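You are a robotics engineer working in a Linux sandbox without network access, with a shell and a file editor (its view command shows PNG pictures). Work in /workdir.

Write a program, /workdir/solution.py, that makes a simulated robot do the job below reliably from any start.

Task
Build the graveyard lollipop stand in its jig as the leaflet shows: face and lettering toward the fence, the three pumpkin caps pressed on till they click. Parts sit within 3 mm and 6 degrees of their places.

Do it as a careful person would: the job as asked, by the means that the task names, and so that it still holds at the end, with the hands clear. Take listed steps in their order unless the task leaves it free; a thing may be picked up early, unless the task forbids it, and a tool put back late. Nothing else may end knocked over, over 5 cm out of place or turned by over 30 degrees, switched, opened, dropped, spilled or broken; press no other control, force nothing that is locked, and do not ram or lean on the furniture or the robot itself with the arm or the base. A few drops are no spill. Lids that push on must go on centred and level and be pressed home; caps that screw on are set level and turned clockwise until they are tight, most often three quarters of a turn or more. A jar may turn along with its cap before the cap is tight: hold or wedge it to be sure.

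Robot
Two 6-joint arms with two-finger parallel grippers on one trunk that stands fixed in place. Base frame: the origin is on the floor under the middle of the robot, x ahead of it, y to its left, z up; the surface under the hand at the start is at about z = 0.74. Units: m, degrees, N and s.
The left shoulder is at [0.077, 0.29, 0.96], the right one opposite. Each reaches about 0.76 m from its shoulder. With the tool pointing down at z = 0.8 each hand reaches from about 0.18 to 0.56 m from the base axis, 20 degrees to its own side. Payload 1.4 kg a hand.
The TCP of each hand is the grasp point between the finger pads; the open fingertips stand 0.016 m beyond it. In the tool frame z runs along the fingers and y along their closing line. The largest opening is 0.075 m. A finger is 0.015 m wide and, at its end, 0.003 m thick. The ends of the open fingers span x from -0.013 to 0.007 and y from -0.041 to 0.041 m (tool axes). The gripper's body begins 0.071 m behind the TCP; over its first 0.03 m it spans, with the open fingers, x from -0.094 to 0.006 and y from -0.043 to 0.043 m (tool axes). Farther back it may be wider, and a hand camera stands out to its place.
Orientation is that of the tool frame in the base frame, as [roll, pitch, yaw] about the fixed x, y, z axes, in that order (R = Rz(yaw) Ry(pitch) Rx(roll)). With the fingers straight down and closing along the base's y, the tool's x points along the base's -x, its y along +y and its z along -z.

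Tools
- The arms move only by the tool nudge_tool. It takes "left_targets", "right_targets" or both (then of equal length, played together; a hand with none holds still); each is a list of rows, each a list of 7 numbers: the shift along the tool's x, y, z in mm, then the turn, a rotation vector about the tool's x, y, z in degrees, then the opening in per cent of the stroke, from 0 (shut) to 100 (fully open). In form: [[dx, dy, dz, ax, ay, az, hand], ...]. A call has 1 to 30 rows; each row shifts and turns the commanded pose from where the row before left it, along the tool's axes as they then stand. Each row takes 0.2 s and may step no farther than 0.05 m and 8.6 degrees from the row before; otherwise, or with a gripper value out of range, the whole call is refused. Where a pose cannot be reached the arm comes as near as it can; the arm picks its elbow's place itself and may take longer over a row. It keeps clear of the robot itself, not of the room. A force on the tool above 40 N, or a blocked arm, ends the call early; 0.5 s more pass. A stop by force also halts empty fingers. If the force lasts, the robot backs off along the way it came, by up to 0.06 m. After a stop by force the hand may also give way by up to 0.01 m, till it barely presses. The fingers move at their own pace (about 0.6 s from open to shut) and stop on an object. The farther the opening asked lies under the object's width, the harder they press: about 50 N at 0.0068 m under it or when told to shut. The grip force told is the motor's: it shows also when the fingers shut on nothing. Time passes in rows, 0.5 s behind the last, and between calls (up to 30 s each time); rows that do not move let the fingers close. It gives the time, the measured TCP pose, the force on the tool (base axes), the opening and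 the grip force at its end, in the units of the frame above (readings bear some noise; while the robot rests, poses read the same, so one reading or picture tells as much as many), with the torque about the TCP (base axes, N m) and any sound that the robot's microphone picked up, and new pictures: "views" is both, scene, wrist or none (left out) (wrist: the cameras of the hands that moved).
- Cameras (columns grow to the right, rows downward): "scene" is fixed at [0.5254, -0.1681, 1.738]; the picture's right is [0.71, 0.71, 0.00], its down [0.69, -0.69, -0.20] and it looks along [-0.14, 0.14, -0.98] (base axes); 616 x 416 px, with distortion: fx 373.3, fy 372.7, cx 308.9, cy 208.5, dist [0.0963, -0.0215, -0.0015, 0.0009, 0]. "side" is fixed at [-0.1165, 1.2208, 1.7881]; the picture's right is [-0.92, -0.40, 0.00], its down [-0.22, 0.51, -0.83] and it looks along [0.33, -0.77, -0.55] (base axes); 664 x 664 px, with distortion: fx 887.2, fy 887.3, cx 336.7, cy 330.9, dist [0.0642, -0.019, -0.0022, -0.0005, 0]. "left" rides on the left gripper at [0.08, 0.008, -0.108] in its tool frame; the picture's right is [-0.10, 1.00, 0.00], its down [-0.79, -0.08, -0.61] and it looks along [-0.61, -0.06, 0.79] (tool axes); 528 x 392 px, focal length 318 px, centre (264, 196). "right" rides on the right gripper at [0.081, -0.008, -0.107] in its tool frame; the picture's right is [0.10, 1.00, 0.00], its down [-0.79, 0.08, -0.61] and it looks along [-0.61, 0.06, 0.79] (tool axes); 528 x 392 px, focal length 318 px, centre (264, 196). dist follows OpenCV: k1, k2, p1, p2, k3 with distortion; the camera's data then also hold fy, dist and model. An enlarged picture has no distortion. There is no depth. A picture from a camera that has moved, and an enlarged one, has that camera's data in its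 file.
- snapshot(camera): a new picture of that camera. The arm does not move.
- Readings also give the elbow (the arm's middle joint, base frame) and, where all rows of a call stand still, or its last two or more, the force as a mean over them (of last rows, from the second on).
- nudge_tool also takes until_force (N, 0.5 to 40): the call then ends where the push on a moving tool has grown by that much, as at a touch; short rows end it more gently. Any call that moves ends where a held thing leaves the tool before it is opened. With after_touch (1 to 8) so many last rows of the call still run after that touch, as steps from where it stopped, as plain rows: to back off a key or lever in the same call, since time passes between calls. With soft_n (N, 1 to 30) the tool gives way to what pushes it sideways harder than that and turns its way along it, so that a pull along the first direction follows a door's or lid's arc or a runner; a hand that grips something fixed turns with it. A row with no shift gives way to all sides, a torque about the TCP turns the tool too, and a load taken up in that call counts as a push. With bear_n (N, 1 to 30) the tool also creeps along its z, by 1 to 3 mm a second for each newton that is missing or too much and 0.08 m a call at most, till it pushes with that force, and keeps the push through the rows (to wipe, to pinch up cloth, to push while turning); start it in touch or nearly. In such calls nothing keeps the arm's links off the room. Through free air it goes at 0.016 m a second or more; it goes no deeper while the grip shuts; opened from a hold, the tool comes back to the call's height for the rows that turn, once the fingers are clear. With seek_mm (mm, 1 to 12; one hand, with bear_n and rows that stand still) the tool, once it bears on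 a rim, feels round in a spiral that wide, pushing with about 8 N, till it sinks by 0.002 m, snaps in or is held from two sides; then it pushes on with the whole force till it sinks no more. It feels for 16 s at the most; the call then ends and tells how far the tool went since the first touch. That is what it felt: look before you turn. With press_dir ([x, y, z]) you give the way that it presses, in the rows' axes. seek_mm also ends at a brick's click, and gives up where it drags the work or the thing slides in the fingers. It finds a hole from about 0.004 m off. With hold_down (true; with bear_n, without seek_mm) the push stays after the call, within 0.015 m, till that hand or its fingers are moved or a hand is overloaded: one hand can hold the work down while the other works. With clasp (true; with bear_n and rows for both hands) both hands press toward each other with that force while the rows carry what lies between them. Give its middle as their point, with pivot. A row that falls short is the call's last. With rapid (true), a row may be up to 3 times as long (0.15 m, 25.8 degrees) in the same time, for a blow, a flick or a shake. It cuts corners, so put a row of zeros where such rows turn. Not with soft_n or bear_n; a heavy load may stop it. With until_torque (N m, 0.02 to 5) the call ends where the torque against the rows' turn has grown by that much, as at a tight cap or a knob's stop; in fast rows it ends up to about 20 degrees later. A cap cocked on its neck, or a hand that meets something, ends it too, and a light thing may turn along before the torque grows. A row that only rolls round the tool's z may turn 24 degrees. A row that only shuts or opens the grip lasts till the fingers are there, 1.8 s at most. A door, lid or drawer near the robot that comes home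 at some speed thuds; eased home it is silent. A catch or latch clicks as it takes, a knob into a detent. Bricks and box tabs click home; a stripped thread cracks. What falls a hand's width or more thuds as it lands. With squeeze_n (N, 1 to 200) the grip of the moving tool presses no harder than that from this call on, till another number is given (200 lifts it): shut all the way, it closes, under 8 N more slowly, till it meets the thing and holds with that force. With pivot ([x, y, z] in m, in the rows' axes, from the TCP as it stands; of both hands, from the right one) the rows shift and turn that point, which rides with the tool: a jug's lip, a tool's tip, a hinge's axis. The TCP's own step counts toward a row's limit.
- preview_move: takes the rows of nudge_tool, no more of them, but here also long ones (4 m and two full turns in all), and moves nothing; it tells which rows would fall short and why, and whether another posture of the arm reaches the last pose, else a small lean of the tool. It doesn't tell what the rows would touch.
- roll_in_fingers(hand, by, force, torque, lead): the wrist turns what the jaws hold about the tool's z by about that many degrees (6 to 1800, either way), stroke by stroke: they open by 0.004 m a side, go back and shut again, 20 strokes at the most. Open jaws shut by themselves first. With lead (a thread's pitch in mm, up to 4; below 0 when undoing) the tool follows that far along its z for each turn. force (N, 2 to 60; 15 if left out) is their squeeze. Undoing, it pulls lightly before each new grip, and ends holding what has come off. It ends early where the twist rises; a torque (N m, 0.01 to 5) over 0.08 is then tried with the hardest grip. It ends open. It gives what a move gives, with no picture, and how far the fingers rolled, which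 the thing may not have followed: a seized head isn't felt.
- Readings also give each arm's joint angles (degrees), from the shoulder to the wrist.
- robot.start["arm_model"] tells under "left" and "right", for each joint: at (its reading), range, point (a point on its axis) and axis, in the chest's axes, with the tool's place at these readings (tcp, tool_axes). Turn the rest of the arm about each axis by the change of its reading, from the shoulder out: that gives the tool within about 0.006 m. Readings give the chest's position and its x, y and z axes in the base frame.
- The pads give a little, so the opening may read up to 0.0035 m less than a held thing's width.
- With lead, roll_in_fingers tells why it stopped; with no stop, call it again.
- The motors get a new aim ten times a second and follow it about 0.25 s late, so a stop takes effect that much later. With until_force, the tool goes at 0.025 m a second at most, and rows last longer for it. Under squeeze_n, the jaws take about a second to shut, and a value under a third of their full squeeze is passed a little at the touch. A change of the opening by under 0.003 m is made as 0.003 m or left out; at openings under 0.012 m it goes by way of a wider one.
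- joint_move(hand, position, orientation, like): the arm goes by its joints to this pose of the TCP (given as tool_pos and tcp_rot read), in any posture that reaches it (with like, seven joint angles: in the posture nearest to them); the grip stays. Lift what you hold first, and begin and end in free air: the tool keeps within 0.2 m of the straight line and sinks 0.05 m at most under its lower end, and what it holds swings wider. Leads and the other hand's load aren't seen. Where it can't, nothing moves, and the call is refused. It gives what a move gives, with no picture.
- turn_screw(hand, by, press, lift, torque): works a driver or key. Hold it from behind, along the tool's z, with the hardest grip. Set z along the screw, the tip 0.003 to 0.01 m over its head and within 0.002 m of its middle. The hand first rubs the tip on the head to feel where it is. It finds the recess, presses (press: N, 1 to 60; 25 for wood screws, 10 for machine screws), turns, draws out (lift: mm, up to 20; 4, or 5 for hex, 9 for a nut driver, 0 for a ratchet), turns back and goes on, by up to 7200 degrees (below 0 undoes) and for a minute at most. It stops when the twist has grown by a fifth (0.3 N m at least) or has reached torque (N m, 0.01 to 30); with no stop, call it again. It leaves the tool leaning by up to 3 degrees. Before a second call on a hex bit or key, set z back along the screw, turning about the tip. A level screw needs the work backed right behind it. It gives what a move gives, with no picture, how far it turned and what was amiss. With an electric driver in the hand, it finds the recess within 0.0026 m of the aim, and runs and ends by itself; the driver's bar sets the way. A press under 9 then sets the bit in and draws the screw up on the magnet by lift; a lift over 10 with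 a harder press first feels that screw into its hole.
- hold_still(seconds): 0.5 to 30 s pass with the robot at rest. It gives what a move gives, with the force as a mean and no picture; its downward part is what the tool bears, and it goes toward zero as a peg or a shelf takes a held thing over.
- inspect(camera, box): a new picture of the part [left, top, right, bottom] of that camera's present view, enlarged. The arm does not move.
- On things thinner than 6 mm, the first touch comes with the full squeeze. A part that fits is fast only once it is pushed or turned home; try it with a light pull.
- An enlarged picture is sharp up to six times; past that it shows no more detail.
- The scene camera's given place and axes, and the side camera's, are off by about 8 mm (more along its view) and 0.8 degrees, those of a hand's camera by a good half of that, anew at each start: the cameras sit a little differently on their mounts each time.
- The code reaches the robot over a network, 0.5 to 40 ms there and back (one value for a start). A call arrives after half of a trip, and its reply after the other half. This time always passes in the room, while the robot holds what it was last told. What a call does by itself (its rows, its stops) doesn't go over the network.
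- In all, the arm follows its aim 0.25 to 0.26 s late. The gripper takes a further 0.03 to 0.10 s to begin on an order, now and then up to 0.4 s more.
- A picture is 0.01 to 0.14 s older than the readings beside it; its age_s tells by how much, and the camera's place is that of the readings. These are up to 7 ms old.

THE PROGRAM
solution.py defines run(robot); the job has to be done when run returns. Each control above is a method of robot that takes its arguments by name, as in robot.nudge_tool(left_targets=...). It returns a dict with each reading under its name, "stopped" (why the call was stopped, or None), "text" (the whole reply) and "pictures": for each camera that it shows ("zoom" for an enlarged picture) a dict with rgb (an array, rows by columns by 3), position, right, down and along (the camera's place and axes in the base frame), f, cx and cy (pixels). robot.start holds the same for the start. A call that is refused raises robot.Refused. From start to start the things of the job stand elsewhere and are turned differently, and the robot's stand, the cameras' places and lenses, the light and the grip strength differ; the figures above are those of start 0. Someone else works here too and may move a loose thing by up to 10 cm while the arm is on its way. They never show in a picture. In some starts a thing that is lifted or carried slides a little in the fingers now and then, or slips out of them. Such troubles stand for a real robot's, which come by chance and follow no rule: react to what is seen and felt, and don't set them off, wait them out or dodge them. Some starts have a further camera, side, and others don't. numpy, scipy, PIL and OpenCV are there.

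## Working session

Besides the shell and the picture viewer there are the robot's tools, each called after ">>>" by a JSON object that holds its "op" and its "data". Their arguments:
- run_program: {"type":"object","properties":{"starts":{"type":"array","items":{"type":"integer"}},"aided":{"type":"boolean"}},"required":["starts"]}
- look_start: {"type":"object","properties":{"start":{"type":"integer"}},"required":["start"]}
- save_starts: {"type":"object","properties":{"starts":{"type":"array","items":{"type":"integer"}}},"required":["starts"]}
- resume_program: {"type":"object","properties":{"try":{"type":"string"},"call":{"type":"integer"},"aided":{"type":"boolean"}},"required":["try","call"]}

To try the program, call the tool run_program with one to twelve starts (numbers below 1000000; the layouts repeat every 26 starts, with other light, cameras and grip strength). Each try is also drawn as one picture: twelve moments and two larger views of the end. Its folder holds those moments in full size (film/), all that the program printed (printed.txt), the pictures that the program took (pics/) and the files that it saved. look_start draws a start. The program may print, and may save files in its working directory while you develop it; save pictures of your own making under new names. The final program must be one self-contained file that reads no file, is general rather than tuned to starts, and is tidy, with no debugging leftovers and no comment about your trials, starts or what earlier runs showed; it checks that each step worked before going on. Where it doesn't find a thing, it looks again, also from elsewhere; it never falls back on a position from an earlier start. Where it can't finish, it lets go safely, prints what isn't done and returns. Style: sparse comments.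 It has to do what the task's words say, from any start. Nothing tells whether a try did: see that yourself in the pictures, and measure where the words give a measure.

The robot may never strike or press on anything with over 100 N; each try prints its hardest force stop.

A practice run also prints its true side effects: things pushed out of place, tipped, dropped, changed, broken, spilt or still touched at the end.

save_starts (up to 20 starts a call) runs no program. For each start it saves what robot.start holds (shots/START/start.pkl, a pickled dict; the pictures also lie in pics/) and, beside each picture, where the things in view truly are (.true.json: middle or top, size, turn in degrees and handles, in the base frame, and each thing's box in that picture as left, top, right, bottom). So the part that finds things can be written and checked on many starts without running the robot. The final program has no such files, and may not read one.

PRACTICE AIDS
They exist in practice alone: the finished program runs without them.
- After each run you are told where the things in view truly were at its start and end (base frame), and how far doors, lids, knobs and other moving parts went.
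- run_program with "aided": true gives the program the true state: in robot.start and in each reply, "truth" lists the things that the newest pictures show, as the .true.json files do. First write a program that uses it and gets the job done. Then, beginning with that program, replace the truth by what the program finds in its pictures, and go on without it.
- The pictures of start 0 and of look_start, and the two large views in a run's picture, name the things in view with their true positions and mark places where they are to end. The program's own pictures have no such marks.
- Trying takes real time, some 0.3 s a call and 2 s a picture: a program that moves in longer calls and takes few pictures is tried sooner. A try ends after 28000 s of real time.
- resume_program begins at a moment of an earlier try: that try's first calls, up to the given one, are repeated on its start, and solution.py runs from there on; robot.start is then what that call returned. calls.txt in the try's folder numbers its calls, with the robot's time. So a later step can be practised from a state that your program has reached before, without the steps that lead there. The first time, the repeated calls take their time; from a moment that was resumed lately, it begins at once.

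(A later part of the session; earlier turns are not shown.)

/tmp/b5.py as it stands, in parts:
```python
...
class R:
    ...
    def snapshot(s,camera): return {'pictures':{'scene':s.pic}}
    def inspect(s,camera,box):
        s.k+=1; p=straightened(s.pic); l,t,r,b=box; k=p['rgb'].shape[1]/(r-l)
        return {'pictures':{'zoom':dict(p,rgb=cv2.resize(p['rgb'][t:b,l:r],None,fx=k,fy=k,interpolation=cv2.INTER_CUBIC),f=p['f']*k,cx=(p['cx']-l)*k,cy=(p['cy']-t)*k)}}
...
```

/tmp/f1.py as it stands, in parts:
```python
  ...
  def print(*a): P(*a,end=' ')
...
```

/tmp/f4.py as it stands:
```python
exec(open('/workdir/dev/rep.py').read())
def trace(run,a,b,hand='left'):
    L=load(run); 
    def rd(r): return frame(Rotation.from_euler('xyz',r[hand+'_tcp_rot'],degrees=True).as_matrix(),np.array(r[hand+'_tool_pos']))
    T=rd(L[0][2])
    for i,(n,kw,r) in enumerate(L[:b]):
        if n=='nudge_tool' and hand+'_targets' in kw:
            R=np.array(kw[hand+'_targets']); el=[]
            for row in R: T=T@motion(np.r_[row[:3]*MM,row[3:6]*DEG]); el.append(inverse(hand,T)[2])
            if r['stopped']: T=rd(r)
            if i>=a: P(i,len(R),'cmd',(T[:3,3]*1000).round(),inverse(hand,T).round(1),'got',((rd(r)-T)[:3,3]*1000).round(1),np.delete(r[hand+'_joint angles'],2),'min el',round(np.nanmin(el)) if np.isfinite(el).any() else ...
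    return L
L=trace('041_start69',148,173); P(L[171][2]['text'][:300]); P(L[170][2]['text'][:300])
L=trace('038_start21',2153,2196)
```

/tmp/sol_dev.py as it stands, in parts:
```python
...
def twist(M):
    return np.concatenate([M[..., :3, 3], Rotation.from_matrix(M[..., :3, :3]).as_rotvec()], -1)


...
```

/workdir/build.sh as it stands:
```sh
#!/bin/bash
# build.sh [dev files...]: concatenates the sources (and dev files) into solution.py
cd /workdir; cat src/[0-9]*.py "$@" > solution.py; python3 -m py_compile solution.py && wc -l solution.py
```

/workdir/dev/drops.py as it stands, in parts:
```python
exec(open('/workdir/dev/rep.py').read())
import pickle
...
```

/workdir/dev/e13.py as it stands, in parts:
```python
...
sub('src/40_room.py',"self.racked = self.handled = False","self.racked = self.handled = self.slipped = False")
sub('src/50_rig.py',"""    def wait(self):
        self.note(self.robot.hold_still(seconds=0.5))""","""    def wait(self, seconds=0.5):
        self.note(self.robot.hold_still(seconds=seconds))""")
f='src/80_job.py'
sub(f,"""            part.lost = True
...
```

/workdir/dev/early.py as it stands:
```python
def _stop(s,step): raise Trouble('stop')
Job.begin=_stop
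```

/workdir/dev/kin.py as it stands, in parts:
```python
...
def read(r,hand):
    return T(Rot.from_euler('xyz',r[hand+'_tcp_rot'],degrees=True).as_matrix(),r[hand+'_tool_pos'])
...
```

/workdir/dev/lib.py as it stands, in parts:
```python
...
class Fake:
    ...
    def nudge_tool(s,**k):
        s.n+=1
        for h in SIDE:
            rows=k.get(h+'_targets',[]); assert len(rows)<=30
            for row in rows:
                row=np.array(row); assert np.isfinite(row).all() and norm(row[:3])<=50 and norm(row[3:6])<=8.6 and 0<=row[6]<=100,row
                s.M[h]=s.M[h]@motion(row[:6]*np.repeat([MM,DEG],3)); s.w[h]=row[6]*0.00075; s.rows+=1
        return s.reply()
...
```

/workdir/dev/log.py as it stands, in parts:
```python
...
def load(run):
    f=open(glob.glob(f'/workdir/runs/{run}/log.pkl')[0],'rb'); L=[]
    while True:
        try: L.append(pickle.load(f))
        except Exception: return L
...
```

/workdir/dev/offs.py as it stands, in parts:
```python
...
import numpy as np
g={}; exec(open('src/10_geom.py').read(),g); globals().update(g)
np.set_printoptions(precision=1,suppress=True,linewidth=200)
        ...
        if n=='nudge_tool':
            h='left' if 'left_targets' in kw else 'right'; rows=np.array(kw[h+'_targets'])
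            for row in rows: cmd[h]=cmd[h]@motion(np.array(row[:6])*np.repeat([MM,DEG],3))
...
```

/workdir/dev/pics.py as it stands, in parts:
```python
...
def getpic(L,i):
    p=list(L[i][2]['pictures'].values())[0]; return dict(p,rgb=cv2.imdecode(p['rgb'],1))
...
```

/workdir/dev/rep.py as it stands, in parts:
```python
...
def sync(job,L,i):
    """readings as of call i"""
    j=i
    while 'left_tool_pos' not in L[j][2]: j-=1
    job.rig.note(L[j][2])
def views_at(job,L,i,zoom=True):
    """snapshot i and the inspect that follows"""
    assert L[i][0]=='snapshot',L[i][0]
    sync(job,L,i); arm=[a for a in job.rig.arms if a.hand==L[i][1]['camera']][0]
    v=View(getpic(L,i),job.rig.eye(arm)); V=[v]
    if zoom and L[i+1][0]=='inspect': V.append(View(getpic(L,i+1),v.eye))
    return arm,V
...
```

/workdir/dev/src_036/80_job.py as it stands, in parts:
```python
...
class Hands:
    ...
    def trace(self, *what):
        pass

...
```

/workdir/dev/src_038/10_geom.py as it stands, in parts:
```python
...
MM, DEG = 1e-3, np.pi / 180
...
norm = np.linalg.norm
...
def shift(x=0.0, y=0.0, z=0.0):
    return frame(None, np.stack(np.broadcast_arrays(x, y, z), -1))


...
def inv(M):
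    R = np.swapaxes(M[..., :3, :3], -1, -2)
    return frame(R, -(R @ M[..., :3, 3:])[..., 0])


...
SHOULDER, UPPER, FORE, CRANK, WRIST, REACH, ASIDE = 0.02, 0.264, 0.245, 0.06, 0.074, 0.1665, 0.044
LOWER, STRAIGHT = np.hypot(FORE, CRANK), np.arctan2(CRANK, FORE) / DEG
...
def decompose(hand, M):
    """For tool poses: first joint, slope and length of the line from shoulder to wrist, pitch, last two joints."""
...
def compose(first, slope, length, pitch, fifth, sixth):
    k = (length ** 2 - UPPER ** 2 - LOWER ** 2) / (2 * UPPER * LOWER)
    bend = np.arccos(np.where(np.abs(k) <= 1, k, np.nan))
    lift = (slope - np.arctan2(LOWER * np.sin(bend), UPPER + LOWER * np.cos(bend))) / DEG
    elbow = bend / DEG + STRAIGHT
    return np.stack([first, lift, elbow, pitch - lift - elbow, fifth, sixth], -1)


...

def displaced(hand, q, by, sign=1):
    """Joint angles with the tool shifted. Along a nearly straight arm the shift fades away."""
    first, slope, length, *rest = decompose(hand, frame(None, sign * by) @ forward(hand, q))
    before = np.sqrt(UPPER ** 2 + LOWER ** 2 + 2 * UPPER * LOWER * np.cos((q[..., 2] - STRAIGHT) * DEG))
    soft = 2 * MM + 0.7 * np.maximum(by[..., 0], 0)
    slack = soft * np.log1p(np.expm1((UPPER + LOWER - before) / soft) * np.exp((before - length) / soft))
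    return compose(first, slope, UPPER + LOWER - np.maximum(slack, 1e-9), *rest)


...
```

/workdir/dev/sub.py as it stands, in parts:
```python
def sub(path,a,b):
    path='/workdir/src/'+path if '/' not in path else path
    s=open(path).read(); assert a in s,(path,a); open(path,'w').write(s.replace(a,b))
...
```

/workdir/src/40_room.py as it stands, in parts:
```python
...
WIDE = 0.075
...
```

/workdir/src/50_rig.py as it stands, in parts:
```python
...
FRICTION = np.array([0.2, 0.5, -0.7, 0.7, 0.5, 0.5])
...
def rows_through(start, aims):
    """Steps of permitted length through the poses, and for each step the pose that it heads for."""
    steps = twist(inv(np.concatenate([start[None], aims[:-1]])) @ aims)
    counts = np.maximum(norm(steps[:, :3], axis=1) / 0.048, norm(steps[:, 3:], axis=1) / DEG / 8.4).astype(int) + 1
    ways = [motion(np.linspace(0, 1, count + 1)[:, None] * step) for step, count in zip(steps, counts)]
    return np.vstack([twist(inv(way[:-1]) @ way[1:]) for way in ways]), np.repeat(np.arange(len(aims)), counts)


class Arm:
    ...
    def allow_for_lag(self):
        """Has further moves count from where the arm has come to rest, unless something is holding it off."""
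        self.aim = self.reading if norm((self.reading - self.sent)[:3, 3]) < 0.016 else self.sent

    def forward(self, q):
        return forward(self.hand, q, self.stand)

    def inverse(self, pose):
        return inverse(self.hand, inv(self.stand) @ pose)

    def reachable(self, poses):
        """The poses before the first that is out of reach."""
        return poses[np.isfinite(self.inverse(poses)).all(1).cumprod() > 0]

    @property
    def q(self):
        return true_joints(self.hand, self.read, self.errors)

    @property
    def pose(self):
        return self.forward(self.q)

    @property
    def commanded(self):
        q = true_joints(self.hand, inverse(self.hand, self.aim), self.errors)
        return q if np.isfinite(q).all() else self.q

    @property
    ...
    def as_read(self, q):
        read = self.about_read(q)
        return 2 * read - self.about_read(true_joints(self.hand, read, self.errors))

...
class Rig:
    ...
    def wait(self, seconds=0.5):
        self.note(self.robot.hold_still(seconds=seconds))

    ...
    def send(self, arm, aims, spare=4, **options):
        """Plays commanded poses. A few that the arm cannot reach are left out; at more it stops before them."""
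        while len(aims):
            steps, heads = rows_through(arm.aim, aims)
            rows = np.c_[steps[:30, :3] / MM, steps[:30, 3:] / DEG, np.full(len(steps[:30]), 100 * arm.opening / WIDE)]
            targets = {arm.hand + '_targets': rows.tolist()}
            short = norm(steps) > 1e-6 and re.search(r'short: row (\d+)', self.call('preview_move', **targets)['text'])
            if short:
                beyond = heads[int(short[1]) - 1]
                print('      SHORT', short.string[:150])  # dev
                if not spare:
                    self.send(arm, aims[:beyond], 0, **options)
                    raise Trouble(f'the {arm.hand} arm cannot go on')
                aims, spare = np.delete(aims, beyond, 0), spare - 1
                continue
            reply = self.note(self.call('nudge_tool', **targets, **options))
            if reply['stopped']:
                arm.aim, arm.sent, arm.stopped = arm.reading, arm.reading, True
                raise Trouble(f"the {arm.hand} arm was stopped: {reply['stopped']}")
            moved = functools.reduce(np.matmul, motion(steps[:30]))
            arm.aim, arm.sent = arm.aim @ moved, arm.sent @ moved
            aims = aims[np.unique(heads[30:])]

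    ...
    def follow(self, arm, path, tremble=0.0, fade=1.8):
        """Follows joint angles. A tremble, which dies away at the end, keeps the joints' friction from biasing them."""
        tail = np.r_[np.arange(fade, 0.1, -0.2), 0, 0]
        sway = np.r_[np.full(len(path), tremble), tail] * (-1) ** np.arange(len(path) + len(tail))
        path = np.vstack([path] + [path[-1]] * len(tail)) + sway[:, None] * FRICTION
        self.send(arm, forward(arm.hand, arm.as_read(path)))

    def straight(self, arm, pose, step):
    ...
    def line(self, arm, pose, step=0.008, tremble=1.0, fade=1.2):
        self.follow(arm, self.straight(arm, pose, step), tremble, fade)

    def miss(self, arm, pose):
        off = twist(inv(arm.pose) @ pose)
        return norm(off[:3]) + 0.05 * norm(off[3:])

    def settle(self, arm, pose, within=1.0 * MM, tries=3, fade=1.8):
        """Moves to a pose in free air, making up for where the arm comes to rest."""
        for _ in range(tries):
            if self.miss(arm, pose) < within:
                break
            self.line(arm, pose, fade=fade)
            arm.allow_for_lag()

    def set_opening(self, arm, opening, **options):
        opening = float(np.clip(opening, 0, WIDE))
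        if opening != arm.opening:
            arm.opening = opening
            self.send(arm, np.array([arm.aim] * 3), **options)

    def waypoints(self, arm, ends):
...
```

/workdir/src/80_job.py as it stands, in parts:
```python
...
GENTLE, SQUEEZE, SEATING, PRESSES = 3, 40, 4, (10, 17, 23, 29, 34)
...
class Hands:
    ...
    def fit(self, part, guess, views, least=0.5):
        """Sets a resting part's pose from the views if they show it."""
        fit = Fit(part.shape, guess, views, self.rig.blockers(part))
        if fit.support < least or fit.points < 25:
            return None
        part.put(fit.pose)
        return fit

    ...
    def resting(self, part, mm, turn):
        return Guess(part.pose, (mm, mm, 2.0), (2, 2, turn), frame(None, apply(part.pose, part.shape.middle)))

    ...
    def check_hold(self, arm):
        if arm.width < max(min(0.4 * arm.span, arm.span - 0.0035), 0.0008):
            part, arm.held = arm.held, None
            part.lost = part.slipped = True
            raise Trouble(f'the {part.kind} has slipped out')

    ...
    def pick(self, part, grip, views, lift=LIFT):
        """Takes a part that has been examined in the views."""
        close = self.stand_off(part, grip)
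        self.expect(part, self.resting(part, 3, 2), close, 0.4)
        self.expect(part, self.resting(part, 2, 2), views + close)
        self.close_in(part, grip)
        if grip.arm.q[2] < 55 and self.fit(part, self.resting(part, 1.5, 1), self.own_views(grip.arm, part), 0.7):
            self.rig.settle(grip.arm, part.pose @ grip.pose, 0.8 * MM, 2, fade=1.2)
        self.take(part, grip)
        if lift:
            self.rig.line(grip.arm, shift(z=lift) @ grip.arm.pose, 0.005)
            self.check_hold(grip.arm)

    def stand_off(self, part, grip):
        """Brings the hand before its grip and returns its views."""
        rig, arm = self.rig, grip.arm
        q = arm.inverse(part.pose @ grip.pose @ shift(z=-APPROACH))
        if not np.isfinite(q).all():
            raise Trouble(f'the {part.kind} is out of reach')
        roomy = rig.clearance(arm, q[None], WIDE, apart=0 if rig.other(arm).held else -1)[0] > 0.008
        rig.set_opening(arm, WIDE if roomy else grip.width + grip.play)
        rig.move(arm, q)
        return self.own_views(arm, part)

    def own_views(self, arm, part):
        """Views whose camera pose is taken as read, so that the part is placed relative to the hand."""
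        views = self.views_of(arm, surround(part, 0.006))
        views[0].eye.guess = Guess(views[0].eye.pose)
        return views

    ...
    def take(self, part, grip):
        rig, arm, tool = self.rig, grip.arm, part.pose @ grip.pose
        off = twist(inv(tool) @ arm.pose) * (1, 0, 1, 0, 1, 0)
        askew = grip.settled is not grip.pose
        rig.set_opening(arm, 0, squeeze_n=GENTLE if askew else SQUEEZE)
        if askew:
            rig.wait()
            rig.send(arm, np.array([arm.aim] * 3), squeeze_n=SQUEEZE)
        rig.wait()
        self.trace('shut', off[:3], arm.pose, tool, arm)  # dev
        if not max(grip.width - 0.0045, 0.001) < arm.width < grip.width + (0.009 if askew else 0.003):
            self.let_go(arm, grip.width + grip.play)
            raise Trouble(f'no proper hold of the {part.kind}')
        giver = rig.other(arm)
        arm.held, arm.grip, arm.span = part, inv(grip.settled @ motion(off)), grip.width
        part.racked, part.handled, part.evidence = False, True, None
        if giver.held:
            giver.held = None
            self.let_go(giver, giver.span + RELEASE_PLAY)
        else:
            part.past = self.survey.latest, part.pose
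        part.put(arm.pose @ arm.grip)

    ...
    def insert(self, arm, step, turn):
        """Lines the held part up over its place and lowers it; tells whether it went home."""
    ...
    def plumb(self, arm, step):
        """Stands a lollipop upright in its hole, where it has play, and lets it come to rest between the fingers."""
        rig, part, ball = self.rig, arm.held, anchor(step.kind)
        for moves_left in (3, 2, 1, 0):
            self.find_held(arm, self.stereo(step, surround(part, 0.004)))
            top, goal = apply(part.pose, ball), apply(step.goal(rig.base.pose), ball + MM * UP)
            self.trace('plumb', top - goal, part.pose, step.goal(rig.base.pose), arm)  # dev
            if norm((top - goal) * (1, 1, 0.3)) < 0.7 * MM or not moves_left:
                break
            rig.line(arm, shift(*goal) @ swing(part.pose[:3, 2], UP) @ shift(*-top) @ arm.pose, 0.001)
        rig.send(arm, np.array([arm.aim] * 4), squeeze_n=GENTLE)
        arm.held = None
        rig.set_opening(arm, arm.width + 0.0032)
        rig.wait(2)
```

```bash
cd /workdir && python3 - <<'E'
import sys; sys.path.insert(0,'dev')
from sub import sub
sub('src/10_geom.py','''def displaced(hand, q, by, sign=1):''','''def span_of(elbow):
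    """Distance from the shoulder to the wrist."""
    return np.sqrt(UPPER ** 2 + LOWER ** 2 + 2 * UPPER * LOWER * np.cos((elbow - STRAIGHT) * DEG))


def drawn_in(hand, M):
    """Tool poses, brought nearer where the arm would be too straight to follow them well."""
    first, slope, length, *rest = decompose(hand, M)
    longest = np.full_like(length, span_of(STRAIGHT + 9))
    return np.where((length > longest)[:, None, None], forward(hand, compose(first, slope, longest, *rest)), M)


def displaced(hand, q, by, sign=1):''')
sub('src/10_geom.py','''    before = np.sqrt(UPPER ** 2 + LOWER ** 2 + 2 * UPPER * LOWER * np.cos((q[..., 2] - STRAIGHT) * DEG))
    soft = 2 * MM + 0.7 * np.maximum(by[..., 0], 0)
''','''    before, soft = span_of(q[..., 2]), 2 * MM + 0.7 * np.maximum(by[..., 0], 0)
''')
f='src/50_rig.py'
sub(f,'''        while len(aims):
            steps, heads = rows_through(arm.aim, aims)
''','''        while len(aims):
            lag = arm.sent @ inv(arm.aim)
            steps, heads = rows_through(arm.sent, drawn_in(arm.hand, lag @ aims))
''')
sub(f,'''        path = np.vstack([path] + [path[-1]] * len(tail)) + sway[:, None] * FRICTION
        self.send(arm, forward(arm.hand, arm.as_read(path)))
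''','''        path = np.vstack([path] + [path[-1]] * len(tail))
        self.send(arm, forward(arm.hand, arm.as_read(path) + sway[:, None] * FRICTION))
''')
sub(f,'''            self.line(arm, pose, fade=fade)
            arm.allow_for_lag()
''','''            self.line(arm, pose, fade=fade)
            if arm.stretched:
                self.wait()
            arm.allow_for_lag()
''')
sub(f,'''    @property
    def commanded(self):''','''    @property
    def stretched(self):
        return self.q[2] < 55

    @property
    def commanded(self):''')
f='src/80_job.py'
sub(f,'''        if grip.arm.q[2] < 55 and self.fit(part, self.resting(part, 1.5, 1), self.own_views(grip.arm, part), 0.7):
            self.rig.settle(grip.arm, part.pose @ grip.pose, 0.8 * MM, 2, fade=1.2)
        self.take(part, grip)
        if lift:
            self.rig.line(grip.arm, shift(z=lift) @ grip.arm.pose, 0.005)
            self.check_hold(grip.arm)
''','''        rig, arm = self.rig, grip.arm
        for _ in range(3 * arm.stretched):
            seen = self.fit(part, self.resting(part, 1.5, 1), self.own_views(arm, part), 0.7)
            if not seen or rig.miss(arm, part.pose @ grip.pose) < 1.5 * MM:
                break
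            rig.settle(arm, part.pose @ grip.pose, 0.8 * MM, 2, fade=1.2)
        self.take(part, grip)
        if lift:
            rig.line(arm, shift(z=lift) @ arm.pose, 0.005)
            self.check_hold(arm)
''')
E
grep -h "shut" runs/03[2678]_start*/trace.txt | python3 -c "
import sys,re,numpy as np
v=[]
for l in sys.stdin:
    m=re.findall(r'\[([^]]*)\]',l); 
    try: v.append([*map(float,m[0].split()),*map(float,m[1].split()),float(l.split()[-1].replace('CLICK','9'))])
    except Exception: pass
v=np.array(v); d=np.linalg.norm(v[:,[0,2]],axis=1); print(len(v),np.percentile(d,[50,90,99])); print(v[d>3.5].round(1))"
```

```text
593 [0.72111026 1.93802671 4.23320812]
[[  3.4  -0.    2.5   2.1  -1.3   1.5   0.1   0.3   0.1  14. ]
 [  4.   -0.    0.7   1.6   0.4   0.4   0.1  -0.1   0.   13.5]
 [ -3.7  -0.   -2.   -0.7   0.9  -0.7  -0.4   0.2  -0.1   0. ]
 [ -0.    0.    4.7  -0.2   0.6   3.    0.1  -0.4  -0.2  25.8]
 [ -6.1  -0.   -2.7  -5.5  -6.6  -2.4   0.8  -0.5  -0.2  25.6]
 [ -5.    0.    0.7 -12.9  -5.8  -0.3   0.8  -1.7  -0.5   0. ]
 [ 16.1  -0.   -5.3  13.8  -5.   -6.1   1.    3.4  -2.   19.2]
 [  2.5  -0.    3.6   0.4  -0.    2.5   0.4   0.3  -0.3  25. ]
 [ -3.5   0.   -2.3  -3.7   0.9  -2.   -0.2  -0.3   0.3  13.7]
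 [  4.4  -0.    0.6  -0.4  -0.4  -0.9   0.2  -0.1   0.   24.5]]
```

```bash
cd /workdir && python3 - <<'E'
import sys; sys.path.insert(0,'dev')
from sub import sub
f='src/80_job.py'
sub(f,'''        off = twist(inv(tool) @ arm.pose) * (1, 0, 1, 0, 1, 0)
        askew = grip.settled is not grip.pose
        rig.set_opening(arm, 0, squeeze_n=GENTLE if askew else SQUEEZE)
        if askew:
            rig.wait()
            rig.send(arm, np.array([arm.aim] * 3), squeeze_n=SQUEEZE)
        rig.wait()
        self.trace('shut', off[:3], arm.pose, tool, arm)  # dev
        if not max(grip.width - 0.0045, 0.001) < arm.width < grip.width + (0.009 if askew else 0.003):
''','''        off = twist(inv(tool) @ arm.pose) * (1, 0, 1, 0, 1, 0)
        askew, there = grip.settled is not grip.pose, rig.miss(arm, tool) < 0.008
        if there:
            rig.shut(arm, (GENTLE, SQUEEZE) if askew else (SQUEEZE,))
        self.trace('shut', off[:3], arm.pose, tool, arm)  # dev
        if not (there and max(grip.width - 0.0045, 0.001) < arm.width < grip.width + (0.009 if askew else 0.003)):
''')
sub(f,"        rig.send(arm, np.array([arm.aim] * 4), squeeze_n=GENTLE)\n","        rig.shut(arm, (GENTLE,))\n")
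sub('src/50_rig.py','''    def set_opening(self, arm, opening, **options):
        opening = float(np.clip(opening, 0, WIDE))
        if opening != arm.opening:
            arm.opening = opening
            self.send(arm, np.array([arm.aim] * 3), **options)
''','''    def set_opening(self, arm, opening):
        opening = float(np.clip(opening, 0, WIDE))
        if opening != arm.opening:
            arm.opening = opening
            self.send(arm, np.array([arm.aim] * 3))

    def shut(self, arm, forces):
        arm.opening = 0.0
        for force in forces:
            self.send(arm, np.array([arm.aim] * 3), squeeze_n=force)
            self.wait()
''')
E
grep -n "set_opening(.*squeeze" src/*.py; grep -A1 "stretched\|examine post" runs/041_start69/trace.txt | grep "stretched\|examine"; python3 dev/pics.py 041_start69 207 290 inspect
```

```text
  [134] examine post [190. 236.  -3.] tilt 0
      stretched 3.7
  [192] examine post [175. 249. -20.] tilt 90
      stretched 9.8
  [249] examine post [191. 245. -20.] tilt 90
      stretched 10.2
7
```

View /tmp/s.png

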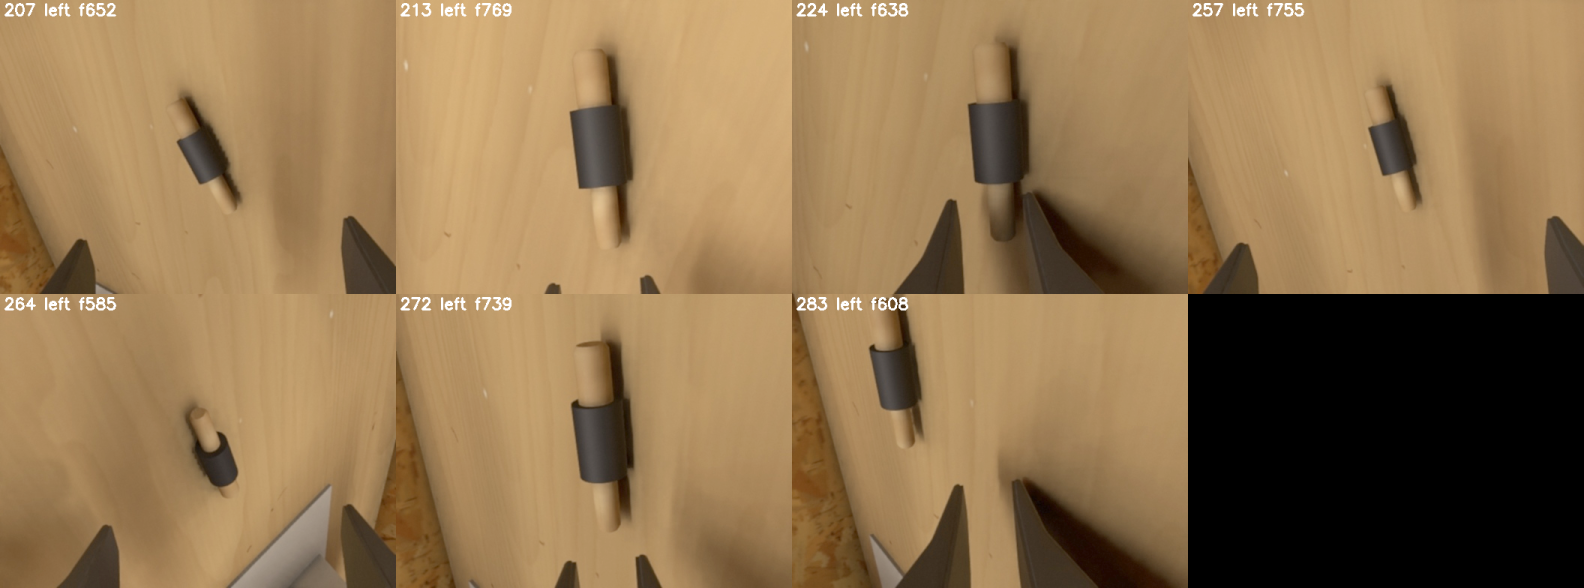

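```bash
cd /workdir && ./build.sh dev/trace.py dev/early.py dev/harness.py; python3 -m pyflakes solution.py 2>/dev/null | head -5
```

```text
3036 solution.py
```

>>> {"op": "run_program", "data": {"starts": [69,121,147,44]}}

```text
start 69: the program ran to its end; ended at 841 s after 510 calls; force stops 0; side effects: none; picture: runs/042_start69/film.png
truly, at the start (base frame, m): pegged tree half middle [0.533, -0.344, 0.816], turned -77.0 degrees; forked tree half middle [0.599, -0.328, 0.817], turned -77.0 degrees; round gravestone middle [0.406, -0.414, 0.782], turned -77.0 degrees; cross gravestone middle [0.474, -0.398, 0.788], turned -77.0 degrees; pointed gravestone middle [0.388, -0.337, 0.786], turned -77.0 degrees; plywood ghost middle [0.456, -0.321, 0.796], turned -77.0 degrees; fence post middle [0.493, 0.072, 0.768], turned 39.0 degrees; fence post middle [0.79, 0.15, 0.768], turned 127.0 degrees; fence post middle [0.42, 0.243, 0.768], turned 129.0 degrees; fence rail middle [0.483, -0.078, 0.756], turned -86.0 degrees; yellow ball lollipop middle [0.353, 0.138, 0.748], turned 105.0 degrees; purple ball lollipop middle [0.38, -0.111, 0.748], turned -170.0 degrees; red ball lollipop middle [0.385, 0.039, 0.748], turned 160.0 degrees; pumpkin cap middle [0.501, 0.236, 0.771], turned -90.0 degrees; pumpkin cap middle [0.566, 0.237, 0.771], turned -90.0 degrees; pumpkin cap middle [0.631, 0.237, 0.771], turned -90.0 degrees
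truly, at the end (base frame, m): pegged tree half middle [0.533, -0.344, 0.816], turned -77.0 degrees; forked tree half middle [0.599, -0.328, 0.817], turned -77.0 degrees; round gravestone middle [0.406, -0.414, 0.782], turned -77.0 degrees; cross gravestone middle [0.474, -0.398, 0.788], turned -77.0 degrees; pointed gravestone middle [0.388, -0.337, 0.786], turned -77.0 degrees; plywood ghost middle [0.456, -0.321, 0.796], turned -77.0 degrees; fence post middle [0.493, 0.072, 0.768], turned 39.0 degrees; fence post middle [0.809, 0.235, 0.747], turned 10.0 degrees; fence post middle [0.42, 0.243, 0.768], turned 129.0 degrees; fence rail middle [0.483, -0.078, 0.756], turned -86.0 degrees; yellow ball lollipop middle [0.353, 0.138, 0.748], turned 105.0 degrees; purple ball lollipop middle [0.38, -0.111, 0.748], turned -170.0 degrees; red ball lollipop middle [0.385, 0.039, 0.748], turned 160.0 degrees; pumpkin cap middle [0.501, 0.236, 0.771], turned -90.0 degrees; pumpkin cap middle [0.566, 0.237, 0.771], turned -90.0 degrees; pumpkin cap middle [0.631, 0.237, 0.771], turned -90.0 degrees
no proper hold of the post
no proper hold of the post
out of reach
no proper hold of the post
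no way to take the post
no way to take the post
no way to take the post
no way to take the post
Not done: pegged, forked, yellow, purple, red, ghost, round, pointed, cross, post, post, post, rail, cap, cap, cap
calls 510 real 723 in calls 484

start 121: the program ran to its end; ended at 464 s after 288 calls; force stops 0; side effects: none; picture: runs/042_start121/film.png
truly, at the start (base frame, m): pegged tree half middle [0.533, -0.344, 0.816], turned -77.0 degrees; forked tree half middle [0.599, -0.328, 0.817], turned -77.0 degrees; round gravestone middle [0.406, -0.414, 0.782], turned -77.0 degrees; cross gravestone middle [0.474, -0.398, 0.788], turned -77.0 degrees; pointed gravestone middle [0.388, -0.337, 0.786], turned -77.0 degrees; plywood ghost middle [0.456, -0.321, 0.796], turned -77.0 degrees; fence post middle [0.493, 0.072, 0.768], turned 39.0 degrees; fence post middle [0.79, 0.15, 0.768], turned 127.0 degrees; fence post middle [0.42, 0.243, 0.768], turned 129.0 degrees; fence rail middle [0.483, -0.078, 0.756], turned -86.0 degrees; yellow ball lollipop middle [0.353, 0.138, 0.748], turned 105.0 degrees; purple ball lollipop middle [0.38, -0.111, 0.748], turned -170.0 degrees; red ball lollipop middle [0.385, 0.039, 0.748], turned 160.0 degrees; pumpkin cap middle [0.501, 0.236, 0.771], turned -90.0 degrees; pumpkin cap middle [0.566, 0.237, 0.771], turned -90.0 degrees; pumpkin cap middle [0.631, 0.237, 0.771], turned -90.0 degrees
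truly, at the end (base frame, m): pegged tree half middle [0.533, -0.344, 0.816], turned -77.0 degrees; forked tree half middle [0.599, -0.328, 0.817], turned -77.0 degrees; round gravestone middle [0.406, -0.414, 0.782], turned -77.0 degrees; cross gravestone middle [0.474, -0.398, 0.788], turned -77.0 degrees; pointed gravestone middle [0.388, -0.337, 0.786], turned -77.0 degrees; plywood ghost middle [0.456, -0.321, 0.796], turned -77.0 degrees; fence post middle [0.493, 0.072, 0.768], turned 39.0 degrees; fence post middle [0.316, 0.205, 0.748], turned 111.0 degrees; fence post middle [0.42, 0.243, 0.768], turned 129.0 degrees; fence rail middle [0.483, -0.078, 0.756], turned -86.0 degrees; yellow ball lollipop middle [0.353, 0.138, 0.748], turned 105.0 degrees; purple ball lollipop middle [0.38, -0.111, 0.748], turned -170.0 degrees; red ball lollipop middle [0.385, 0.039, 0.748], turned 160.0 degrees; pumpkin cap middle [0.501, 0.236, 0.771], turned -90.0 degrees; pumpkin cap middle [0.566, 0.237, 0.771], turned -90.0 degrees; pumpkin cap middle [0.631, 0.237, 0.771], turned -90.0 degrees
no proper hold of the post
the left arm was stopped: stopped in row 21 (left hand): the held thing left the tool; the commanded pose is now the measured one
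stop
Not done: pegged, forked, yellow, purple, red, ghost, round, pointed, cross, post, post, post, rail, cap, cap, cap
calls 288 real 411 in calls 264

start 147: the program ran to its end; ended at 399 s after 238 calls; force stops 0; side effects: none; picture: runs/042_start147/film.png
truly, at the start (base frame, m): pegged tree half middle [0.533, -0.344, 0.816], turned -77.0 degrees; forked tree half middle [0.599, -0.328, 0.817], turned -77.0 degrees; round gravestone middle [0.406, -0.414, 0.782], turned -77.0 degrees; cross gravestone middle [0.474, -0.398, 0.788], turned -77.0 degrees; pointed gravestone middle [0.388, -0.337, 0.786], turned -77.0 degrees; plywood ghost middle [0.456, -0.321, 0.796], turned -77.0 degrees; fence post middle [0.493, 0.072, 0.768], turned 39.0 degrees; fence post middle [0.79, 0.15, 0.768], turned 127.0 degrees; fence post middle [0.42, 0.243, 0.768], turned 129.0 degrees; fence rail middle [0.483, -0.078, 0.756], turned -86.0 degrees; yellow ball lollipop middle [0.353, 0.138, 0.748], turned 105.0 degrees; purple ball lollipop middle [0.38, -0.111, 0.748], turned -170.0 degrees; red ball lollipop middle [0.385, 0.039, 0.748], turned 160.0 degrees; pumpkin cap middle [0.501, 0.236, 0.771], turned -90.0 degrees; pumpkin cap middle [0.566, 0.237, 0.771], turned -90.0 degrees; pumpkin cap middle [0.631, 0.237, 0.771], turned -90.0 degrees
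truly, at the end (base frame, m): pegged tree half middle [0.533, -0.344, 0.816], turned -77.0 degrees; forked tree half middle [0.599, -0.328, 0.817], turned -77.0 degrees; round gravestone middle [0.406, -0.414, 0.782], turned -77.0 degrees; cross gravestone middle [0.474, -0.398, 0.788], turned -77.0 degrees; pointed gravestone middle [0.388, -0.337, 0.786], turned -77.0 degrees; plywood ghost middle [0.456, -0.321, 0.796], turned -77.0 degrees; fence post middle [0.493, 0.072, 0.768], turned 39.0 degrees; fence post middle [0.313, -0.149, 0.768], turned 17.0 degrees; fence post middle [0.42, 0.243, 0.768], turned 129.0 degrees; fence rail middle [0.483, -0.078, 0.756], turned -86.0 degrees; yellow ball lollipop middle [0.353, 0.138, 0.748], turned 105.0 degrees; purple ball lollipop middle [0.38, -0.111, 0.748], turned -170.0 degrees; red ball lollipop middle [0.385, 0.039, 0.748], turned 160.0 degrees; pumpkin cap middle [0.501, 0.236, 0.771], turned -90.0 degrees; pumpkin cap middle [0.566, 0.237, 0.771], turned -90.0 degrees; pumpkin cap middle [0.631, 0.237, 0.771], turned -90.0 degrees
stop
Not done: pegged, forked, yellow, purple, red, ghost, round, pointed, cross, post, post, post, rail, cap, cap, cap
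calls 238 real 348 in calls 236

start 44: the program ran to its end; ended at 386 s after 226 calls; force stops 0; side effects: none; picture: runs/042_start44/film.png
truly, at the start (base frame, m): pegged tree half middle [0.507, -0.403, 0.816], turned -103.0 degrees; forked tree half middle [0.573, -0.418, 0.817], turned -103.0 degrees; round gravestone middle [0.362, -0.411, 0.782], turned -103.0 degrees; cross gravestone middle [0.43, -0.426, 0.788], turned -103.0 degrees; pointed gravestone middle [0.38, -0.333, 0.786], turned -103.0 degrees; plywood ghost middle [0.448, -0.348, 0.796], turned -103.0 degrees; fence post middle [0.641, 0.091, 0.768], turned 108.0 degrees; fence post middle [0.332, -0.027, 0.768], turned -175.0 degrees; fence post middle [0.645, 0.154, 0.768], turned 48.0 degrees; fence rail middle [0.398, -0.131, 0.756], turned -90.0 degrees; yellow ball lollipop middle [0.339, 0.163, 0.748], turned 144.0 degrees; purple ball lollipop middle [0.665, -0.086, 0.748], turned 157.0 degrees; red ball lollipop middle [0.26, -0.053, 0.748], turned 147.0 degrees; pumpkin cap middle [0.429, 0.174, 0.771], turned -90.0 degrees; pumpkin cap middle [0.494, 0.174, 0.771], turned -90.0 degrees; pumpkin cap middle [0.559, 0.174, 0.771], turned -90.0 degrees
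truly, at the end (base frame, m): pegged tree half middle [0.507, -0.403, 0.816], turned -103.0 degrees; forked tree half middle [0.573, -0.418, 0.817], turned -103.0 degrees; round gravestone middle [0.362, -0.411, 0.782], turned -103.0 degrees; cross gravestone middle [0.43, -0.426, 0.788], turned -103.0 degrees; pointed gravestone middle [0.38, -0.333, 0.786], turned -103.0 degrees; plywood ghost middle [0.448, -0.348, 0.796], turned -103.0 degrees; fence post middle [0.641, 0.091, 0.768], turned 108.0 degrees; fence post middle [0.332, -0.027, 0.768], turned -175.0 degrees; fence post middle [0.645, 0.154, 0.768], turned 48.0 degrees; fence rail middle [0.398, -0.131, 0.756], turned -90.0 degrees; yellow ball lollipop middle [0.339, 0.163, 0.748], turned 144.0 degrees; purple ball lollipop middle [0.263, -0.198, 0.748], turned -170.0 degrees; red ball lollipop middle [0.26, -0.053, 0.748], turned 147.0 degrees; pumpkin cap middle [0.429, 0.174, 0.771], turned -90.0 degrees; pumpkin cap middle [0.494, 0.174, 0.771], turned -90.0 degrees; pumpkin cap middle [0.559, 0.174, 0.771], turned -90.0 degrees
stop
Not done: pegged, forked, yellow, purple, red, ghost, round, pointed, cross, post, post, post, rail, cap, cap, cap
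calls 226 real 350 in calls 218
```

```bash
cd /workdir && for s in 69 121 147; do echo == $s; grep -m1 -B2 -A7 "\] pick .* post" runs/042_start$s/trace.txt | sed 's/  */ /g; s/\[ /[/g' | cut -c1-110 | head -24; done; sed -i '/^L=trace/d' /tmp/f4.py; cat >> /tmp/f4.py <<'E'
for a in sys.argv[1:]:
    r,x,y=a.split(':'); P(r); trace(r,int(x),int(y))
E
python3 /tmp/f4.py 042_start69:155:190 042_start121:160:195 | cut -c1-150
```

```text
== 69
 stretched 3.9
 rough (0.014,) inf
 [148] pick left post w8 play 30 tilt 66 at [-3. 1. 37.]
 fit 33 post sup 0.91 n 495 z [0. -0.6 0.1 0. 0.2 -0.2] sd 1.27
 fit 34 post sup 0.89 n 1250 z [-0.1 0.1 0. -0.1 -0.1 -0.3] sd 0.92
 fit 35 post sup 0.90 n 544 z [0.1 0.2 0.1 0.3 0.3 0. ] sd 1.14
 fit 36 post sup 0.89 n 583 z [-0.1 0.1 -0.1 0. -0.1 0. ] sd 0.90
 shut [-0.4 0. -1.2] [-0.4 -0.5 -0.7 -0.1 0.1 -0.1] F [0.6 -0.1 -0.1] w 0.0 
 [184] let_go left w 0.0 F [0.6 -0.1 -0.1]
no proper hold of the post
== 121
 stretched 4.3
 rough (0.014,) inf
 [149] pick left post w8 play 29 tilt 68 at [-3. 1. 31.]
 fit 33 post sup 0.90 n 562 z [-0.4 0.6 0.1 -0. -0. 0.3] sd 1.20
 fit 34 post sup 0.89 n 1352 z [-0.1 -0. 0. 0. -0. -0.2] sd 0.85
 fit 35 post sup 0.86 n 562 z [0.1 -0.3 0.1 -0.1 0.1 -0. ] sd 1.11
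 shut [0.7 -0. 0.6] [0.7 0.1 1.1 -0.1 -0.1 -0. ] F [-0.1 0.9 -0.4] w 0.0 
 [174] let_go left w 0.0 F [-0.1 0.9 -0.4]
no proper hold of the post
 [179] recover 
== 147
 stretched 3.9
 rough (0.014,) inf
 [154] pick left post w8 play 30 tilt 69 at [-4. 1. 34.]
 fit 33 post sup 0.90 n 537 z [0. 0.8 0.7 -0.1 0.1 0. ] sd 1.33
 fit 34 post sup 0.89 n 1281 z [-0.1 -0. 0. 0.1 -0.1 0.1] sd 0.89
 fit 35 post sup 0.87 n 541 z [0.3 -0.7 0. -0.1 0.1 0. ] sd 1.19
 fit 36 post sup 0.90 n 538 z [0.2 0. -0.1 -0.2 0.3 -0. ] sd 1.17
 shut [-0.3 0. -0.7] [-1.5 -1.5 -1.2 0.6 -0.4 0.2] F [0.1 -0.1 -0.9] w 6.9 
 [192] present left
 fit 37 post sup 0.91 n 849 z [2.1 -0.2 -0.6 -0.2 -0.2 0. ] sd 1.24
042_start69
158 15 cmd [767. 153. 806.] [ 11.4  77.2  44.9  -7.5  80.2 -34.6] got [ 0.2 -0.1  0. ] [ 11.5  77.4  44.7  -7.5  80.3 -34.7] min el 44 0 
161 12 cmd [767. 154. 805.] [ 11.5  77.2  44.9  -7.6  80.5 -34.6] got [-0.4 -0.3 -2.2] [ 11.5  77.6  44.4  -7.1  80.7 -34.7] min el 44 0 
164 11 cmd [784. 147. 800.] [ 11.8  88.4  23.5   2.3  80.7 -34.5] got [-0.2 -0.3 -0.6] [ 11.9  89.1  21.9   3.4  80.9 -34.5] min el 23 0 
167 9 cmd [784. 147. 798.] [ 11.8  88.7  23.1   2.5  80.6 -34.7] got [-1.6 -0.9 -5.4] [ 11.9  89.8  21.7   3.4  80.9 -34.7] min el 23 0 
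173 9 cmd [784. 148. 803.] [ 11.8  88.1  22.8   3.8  81.  -35. ] got [-0.6 -0.6 -1.9] [ 11.9  88.8  21.6   4.6  80.9 -34.9] min el 23 0 
176 9 cmd [783. 147. 800.] [ 11.9  88.4  22.8   3.8  81.2 -35. ] got [-0.1 -0.5 -1.4] [ 11.9  89.   21.8   4.3  81.2 -34.8] min el 23 0 
181 3 cmd [783. 147. 800.] [ 11.9  88.4  22.8   3.8  81.2 -35. ] got [-0.  -0.9 -0.7] [ 12.   89.4  20.7   4.9  81.3 -34.9] min el 23 0 
183 3 cmd [783. 147. 800.] [ 11.9  88.4  22.8   3.8  81.2 -35. ] got [-0.1 -0.9 -1.8] [ 12.   89.5  20.7   4.9  81.3 -34.9] min el 23 0 
186 9 cmd [782. 147. 800.] [ 11.9  88.4  22.8   3.8  81.3 -35. ] got [-1.  -0.1 -3.4] [ 12.   88.6  22.9   3.7  81.2 -34.9] min el 23 0 
187 3 cmd [782. 147. 800.] [ 11.9  88.4  22.8   3.8  81.3 -35. ] got [-0.1 -0.8 -0.4] [ 12.   89.4  20.7   5.   81.2 -34.9] min el 23 0 
189 8 cmd [782. 147. 798.] [ 11.9  87.8  24.3   3.   81.1 -35.1] got [-0.1 -0.5  0.2] [ 11.9  88.   23.9   3.2  81.1 -35. ] min el 24 0 
042_start121
160 12 cmd [764. 141. 801.] [ 16.3  78.5  45.   -9.8 115.4  42.2] got [-1.2  1.8 -4.1] [ 16.1  78.7  45.4  -9.9 115.1  42. ] min el 44 0 
163 11 cmd [782. 144. 795.] [ 15.6  89.   25.2  -1.  114.9  42. ] got [-0.4  1.2 -0.2] [ 15.4  88.5  26.4  -1.8 114.6  41.8] min el 24 0 
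166 9 cmd [781. 144. 791.] [ 15.5  89.5  24.7  -0.5 114.8  42. ] got [ 0.2  0.4 -0.7] [ 15.5  89.9  24.2  -0.4 114.6  41.8] min el 24 0 
171 3 cmd [781. 144. 791.] [ 15.5  89.5  24.7  -0.5 114.8  42. ] got [ 0.5  0.6 -1. ] [ 15.4  90.5  23.    0.3 114.6  42. ] min el 25 0 
173 3 cmd [781. 144. 791.] [ 15.5  89.5  24.7  -0.5 114.8  42. ] got [ 0.5  0.6 -1. ] [ 15.4  90.5  23.    0.3 114.6  42. ] min el 25 0 
176 9 cmd [781. 144. 791.] [ 15.5  90.   23.8   0.1 114.8  42.2] got [-0.9  1.4 -5. ] [ 15.4  90.2  24.1  -0.2 114.6  42.1] min el 23 0 
177 3 cmd [781. 144. 791.] [ 15.5  90.   23.8   0.1 114.8  42.2] got [-1.   1.3 -5. ] [ 15.4  90.2  24.1  -0.2 114.7  42. ] min el 24 0 
179 16 cmd [739. 139. 803.] [ 17.2  71.3  59.3 -16.  116.3  43.1] got [ 1.2  1.8 -0.3] [ 16.9  71.5  59.2 -16.3 115.9  43. ] min el 31 0 
182 30 cmd [ 195.  300. 1026.] [  4.1 -47.8 123.8  72.7  93.7   1.9] got [ 0.5  3.3 -0.8] [  2.  -48.  124.2  72.3  92.6  -0.1] min el 62 0 
184 8 cmd [ 194.  301. 1029.] [  4.3 -47.  122.9  73.7  94.3   2.5] got [-0.4  2.1 -0.8] [  3.  -47.1 123.   73.6  93.7   1.5] min el 122 0 
193 3 cmd [ 194.  301. 1029.] [  4.3 -47.  122.9  73.7  94.3   2.5] got [-0.1  2.3 -0.9] [  2.9 -47.  123.   73.6  93.7   1.5] min el 123 0 
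```

```bash
cd /workdir && cat > /tmp/f5.py <<'E'
exec(open('/workdir/dev/rep.py').read())
I=[]
for run,ok in (('042_start69',0),('042_start121',0),('038_start17',0),('042_start147',1),('041_start43',1),('041_start95',1),('041_start82',1),('037_start56',1)):
    L=load(run)[:330]
    k=[i for i,(n,kw,r) in enumerate(L) if i>140 and n=='nudge_tool' and 'left_targets' in kw and kw['left_targets'][0][6]==0 and 'squeeze_n' in kw and r['left_tool_pos'][2]>0.78][0]
    i=max(j for j in range(k) if L[j][0]=='snapshot'); p=getpic(L,i)
    im=cv2.resize(np.ascontiguousarray((255*(p['rgb'][50:210,190:390,::-1]/255)**0.6).astype(np.uint8)),(400,320),interpolation=cv2.INTER_CUBIC)
    cv2.putText(im,f'{run} {ok} w{L[k][2]["left_grip_width"]}',(3,15),0,0.5,(255,255,255),1); I.append(im)
cv2.imwrite('/tmp/s.png',np.vstack([np.hstack(I[:4]),np.hstack(I[4:])]))
E
python3 /tmp/f5.py; grep -n "FINGER\b" -A6 src/20_shapes.py | head -30
```

```text
152:FINGER = Shape(made_of('black', [
153-    [(-5, 0, 16), (6, 0, 16), (-4, 3, 16), (6, 3, 16), (-33, 0, -13), (6, 0, -13), (-30, 9.5, -13), (6, 9.5, -13)],
154-    [(-33, 0, -13), (6, 0, -13), (-30, 9.5, -13), (6, 9.5, -13),
155-     (-60, 1, -40), (6, 1, -40), (-60, 19, -40), (6, 19, -40)],
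156-    [(-60, 1, -40), (6, 1, -40), (-60, 19, -40), (6, 19, -40)] + block((-94, 6), (2, 27), (-68, -53))]))
157-PALM = Shape(made_of('black', [block((-94, 6), (-43, 43), (-87, -63)), block((-94, -16), (-28, 28), (-200, -87)),
158-                               block((-16, 100), (-18, 18), (-134, -116))]))
```

View /tmp/s.png

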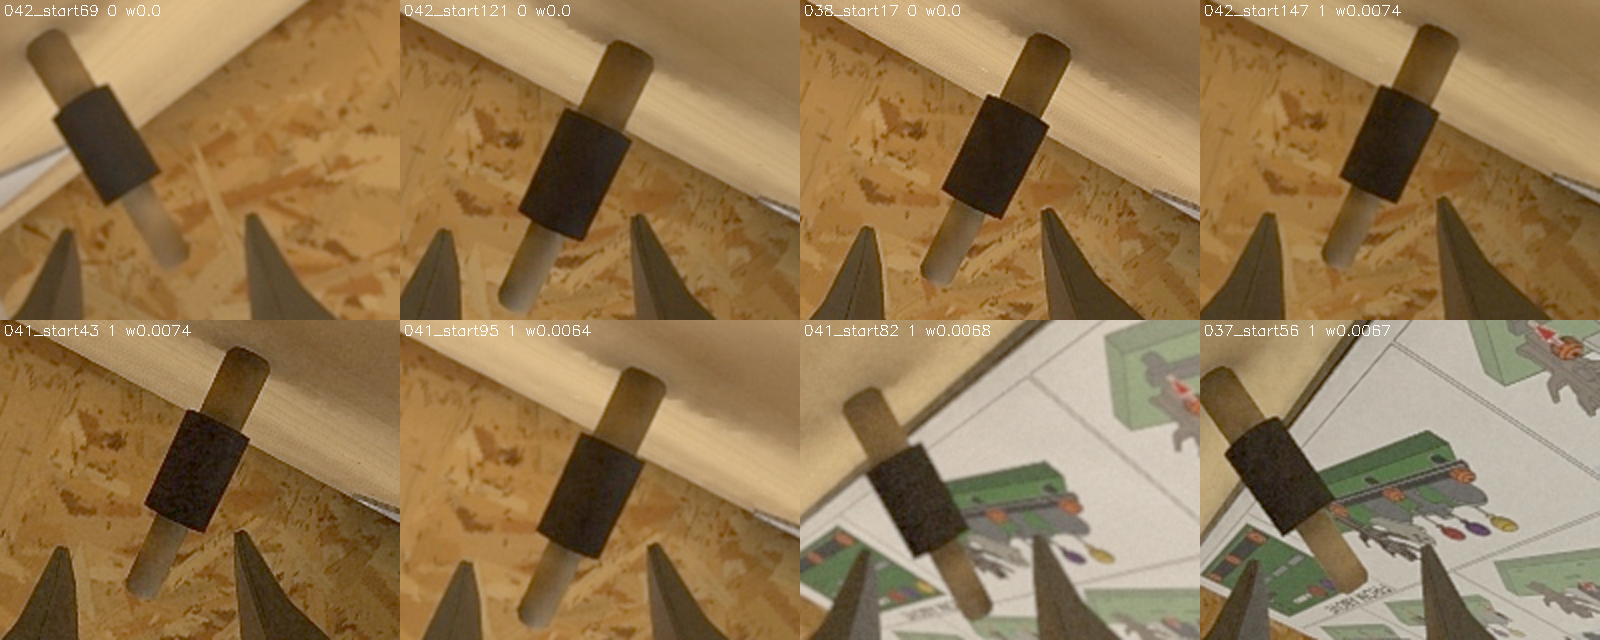

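```bash
cd /workdir && cp solution.py /tmp/sol_dev.py && sed -n 168,172p runs/042_start121/calls.txt && cat > solution.py <<'E'
import numpy as np, cv2
def run(robot):
    I=[];J=[]
    s=robot.snapshot(camera='scene')['pictures']['scene']; d=np.array([0.79,0.15,0.785])-s['position']
    u=s['cx']+s['f']*(d@s['right'])/(d@s['along']); v=s['cy']+s['f']*(d@s['down'])/(d@s['along'])
    def pic(t):
        im=robot.inspect(camera='left',box=[210,80,370,199])['pictures']['zoom']['rgb'][:,:,::-1].copy()
        im=cv2.resize((255*(im/255)**0.6).astype(np.uint8),(320,238)); cv2.putText(im,t,(3,15),0,0.5,(255,255,255),1); I.append(im)
        im=robot.inspect(camera='scene',box=[int(u-36),int(v-24),int(u+36),int(v+24)])['pictures']['zoom']['rgb'][:,:,::-1].copy()
        J.append(cv2.resize((255*(im/255)**0.6).astype(np.uint8),(320,216)))
    for w in (22.2,19.1,16,12.9,0):
        r=robot.nudge_tool(left_targets=[[0,0,0,0,0,0,w/0.75]]*3,squeeze_n=3)
        pic(f"{w} {r['left_grip_width']}")
    cv2.imwrite('steps.png',np.vstack([np.hstack(I),np.hstack(J)]))
E
```

```text
168 296.1 s hold_still
169 296.1 s snapshot
170 296.2 s inspect
171 299.8 s nudge_tool
172 300.8 s hold_still
```

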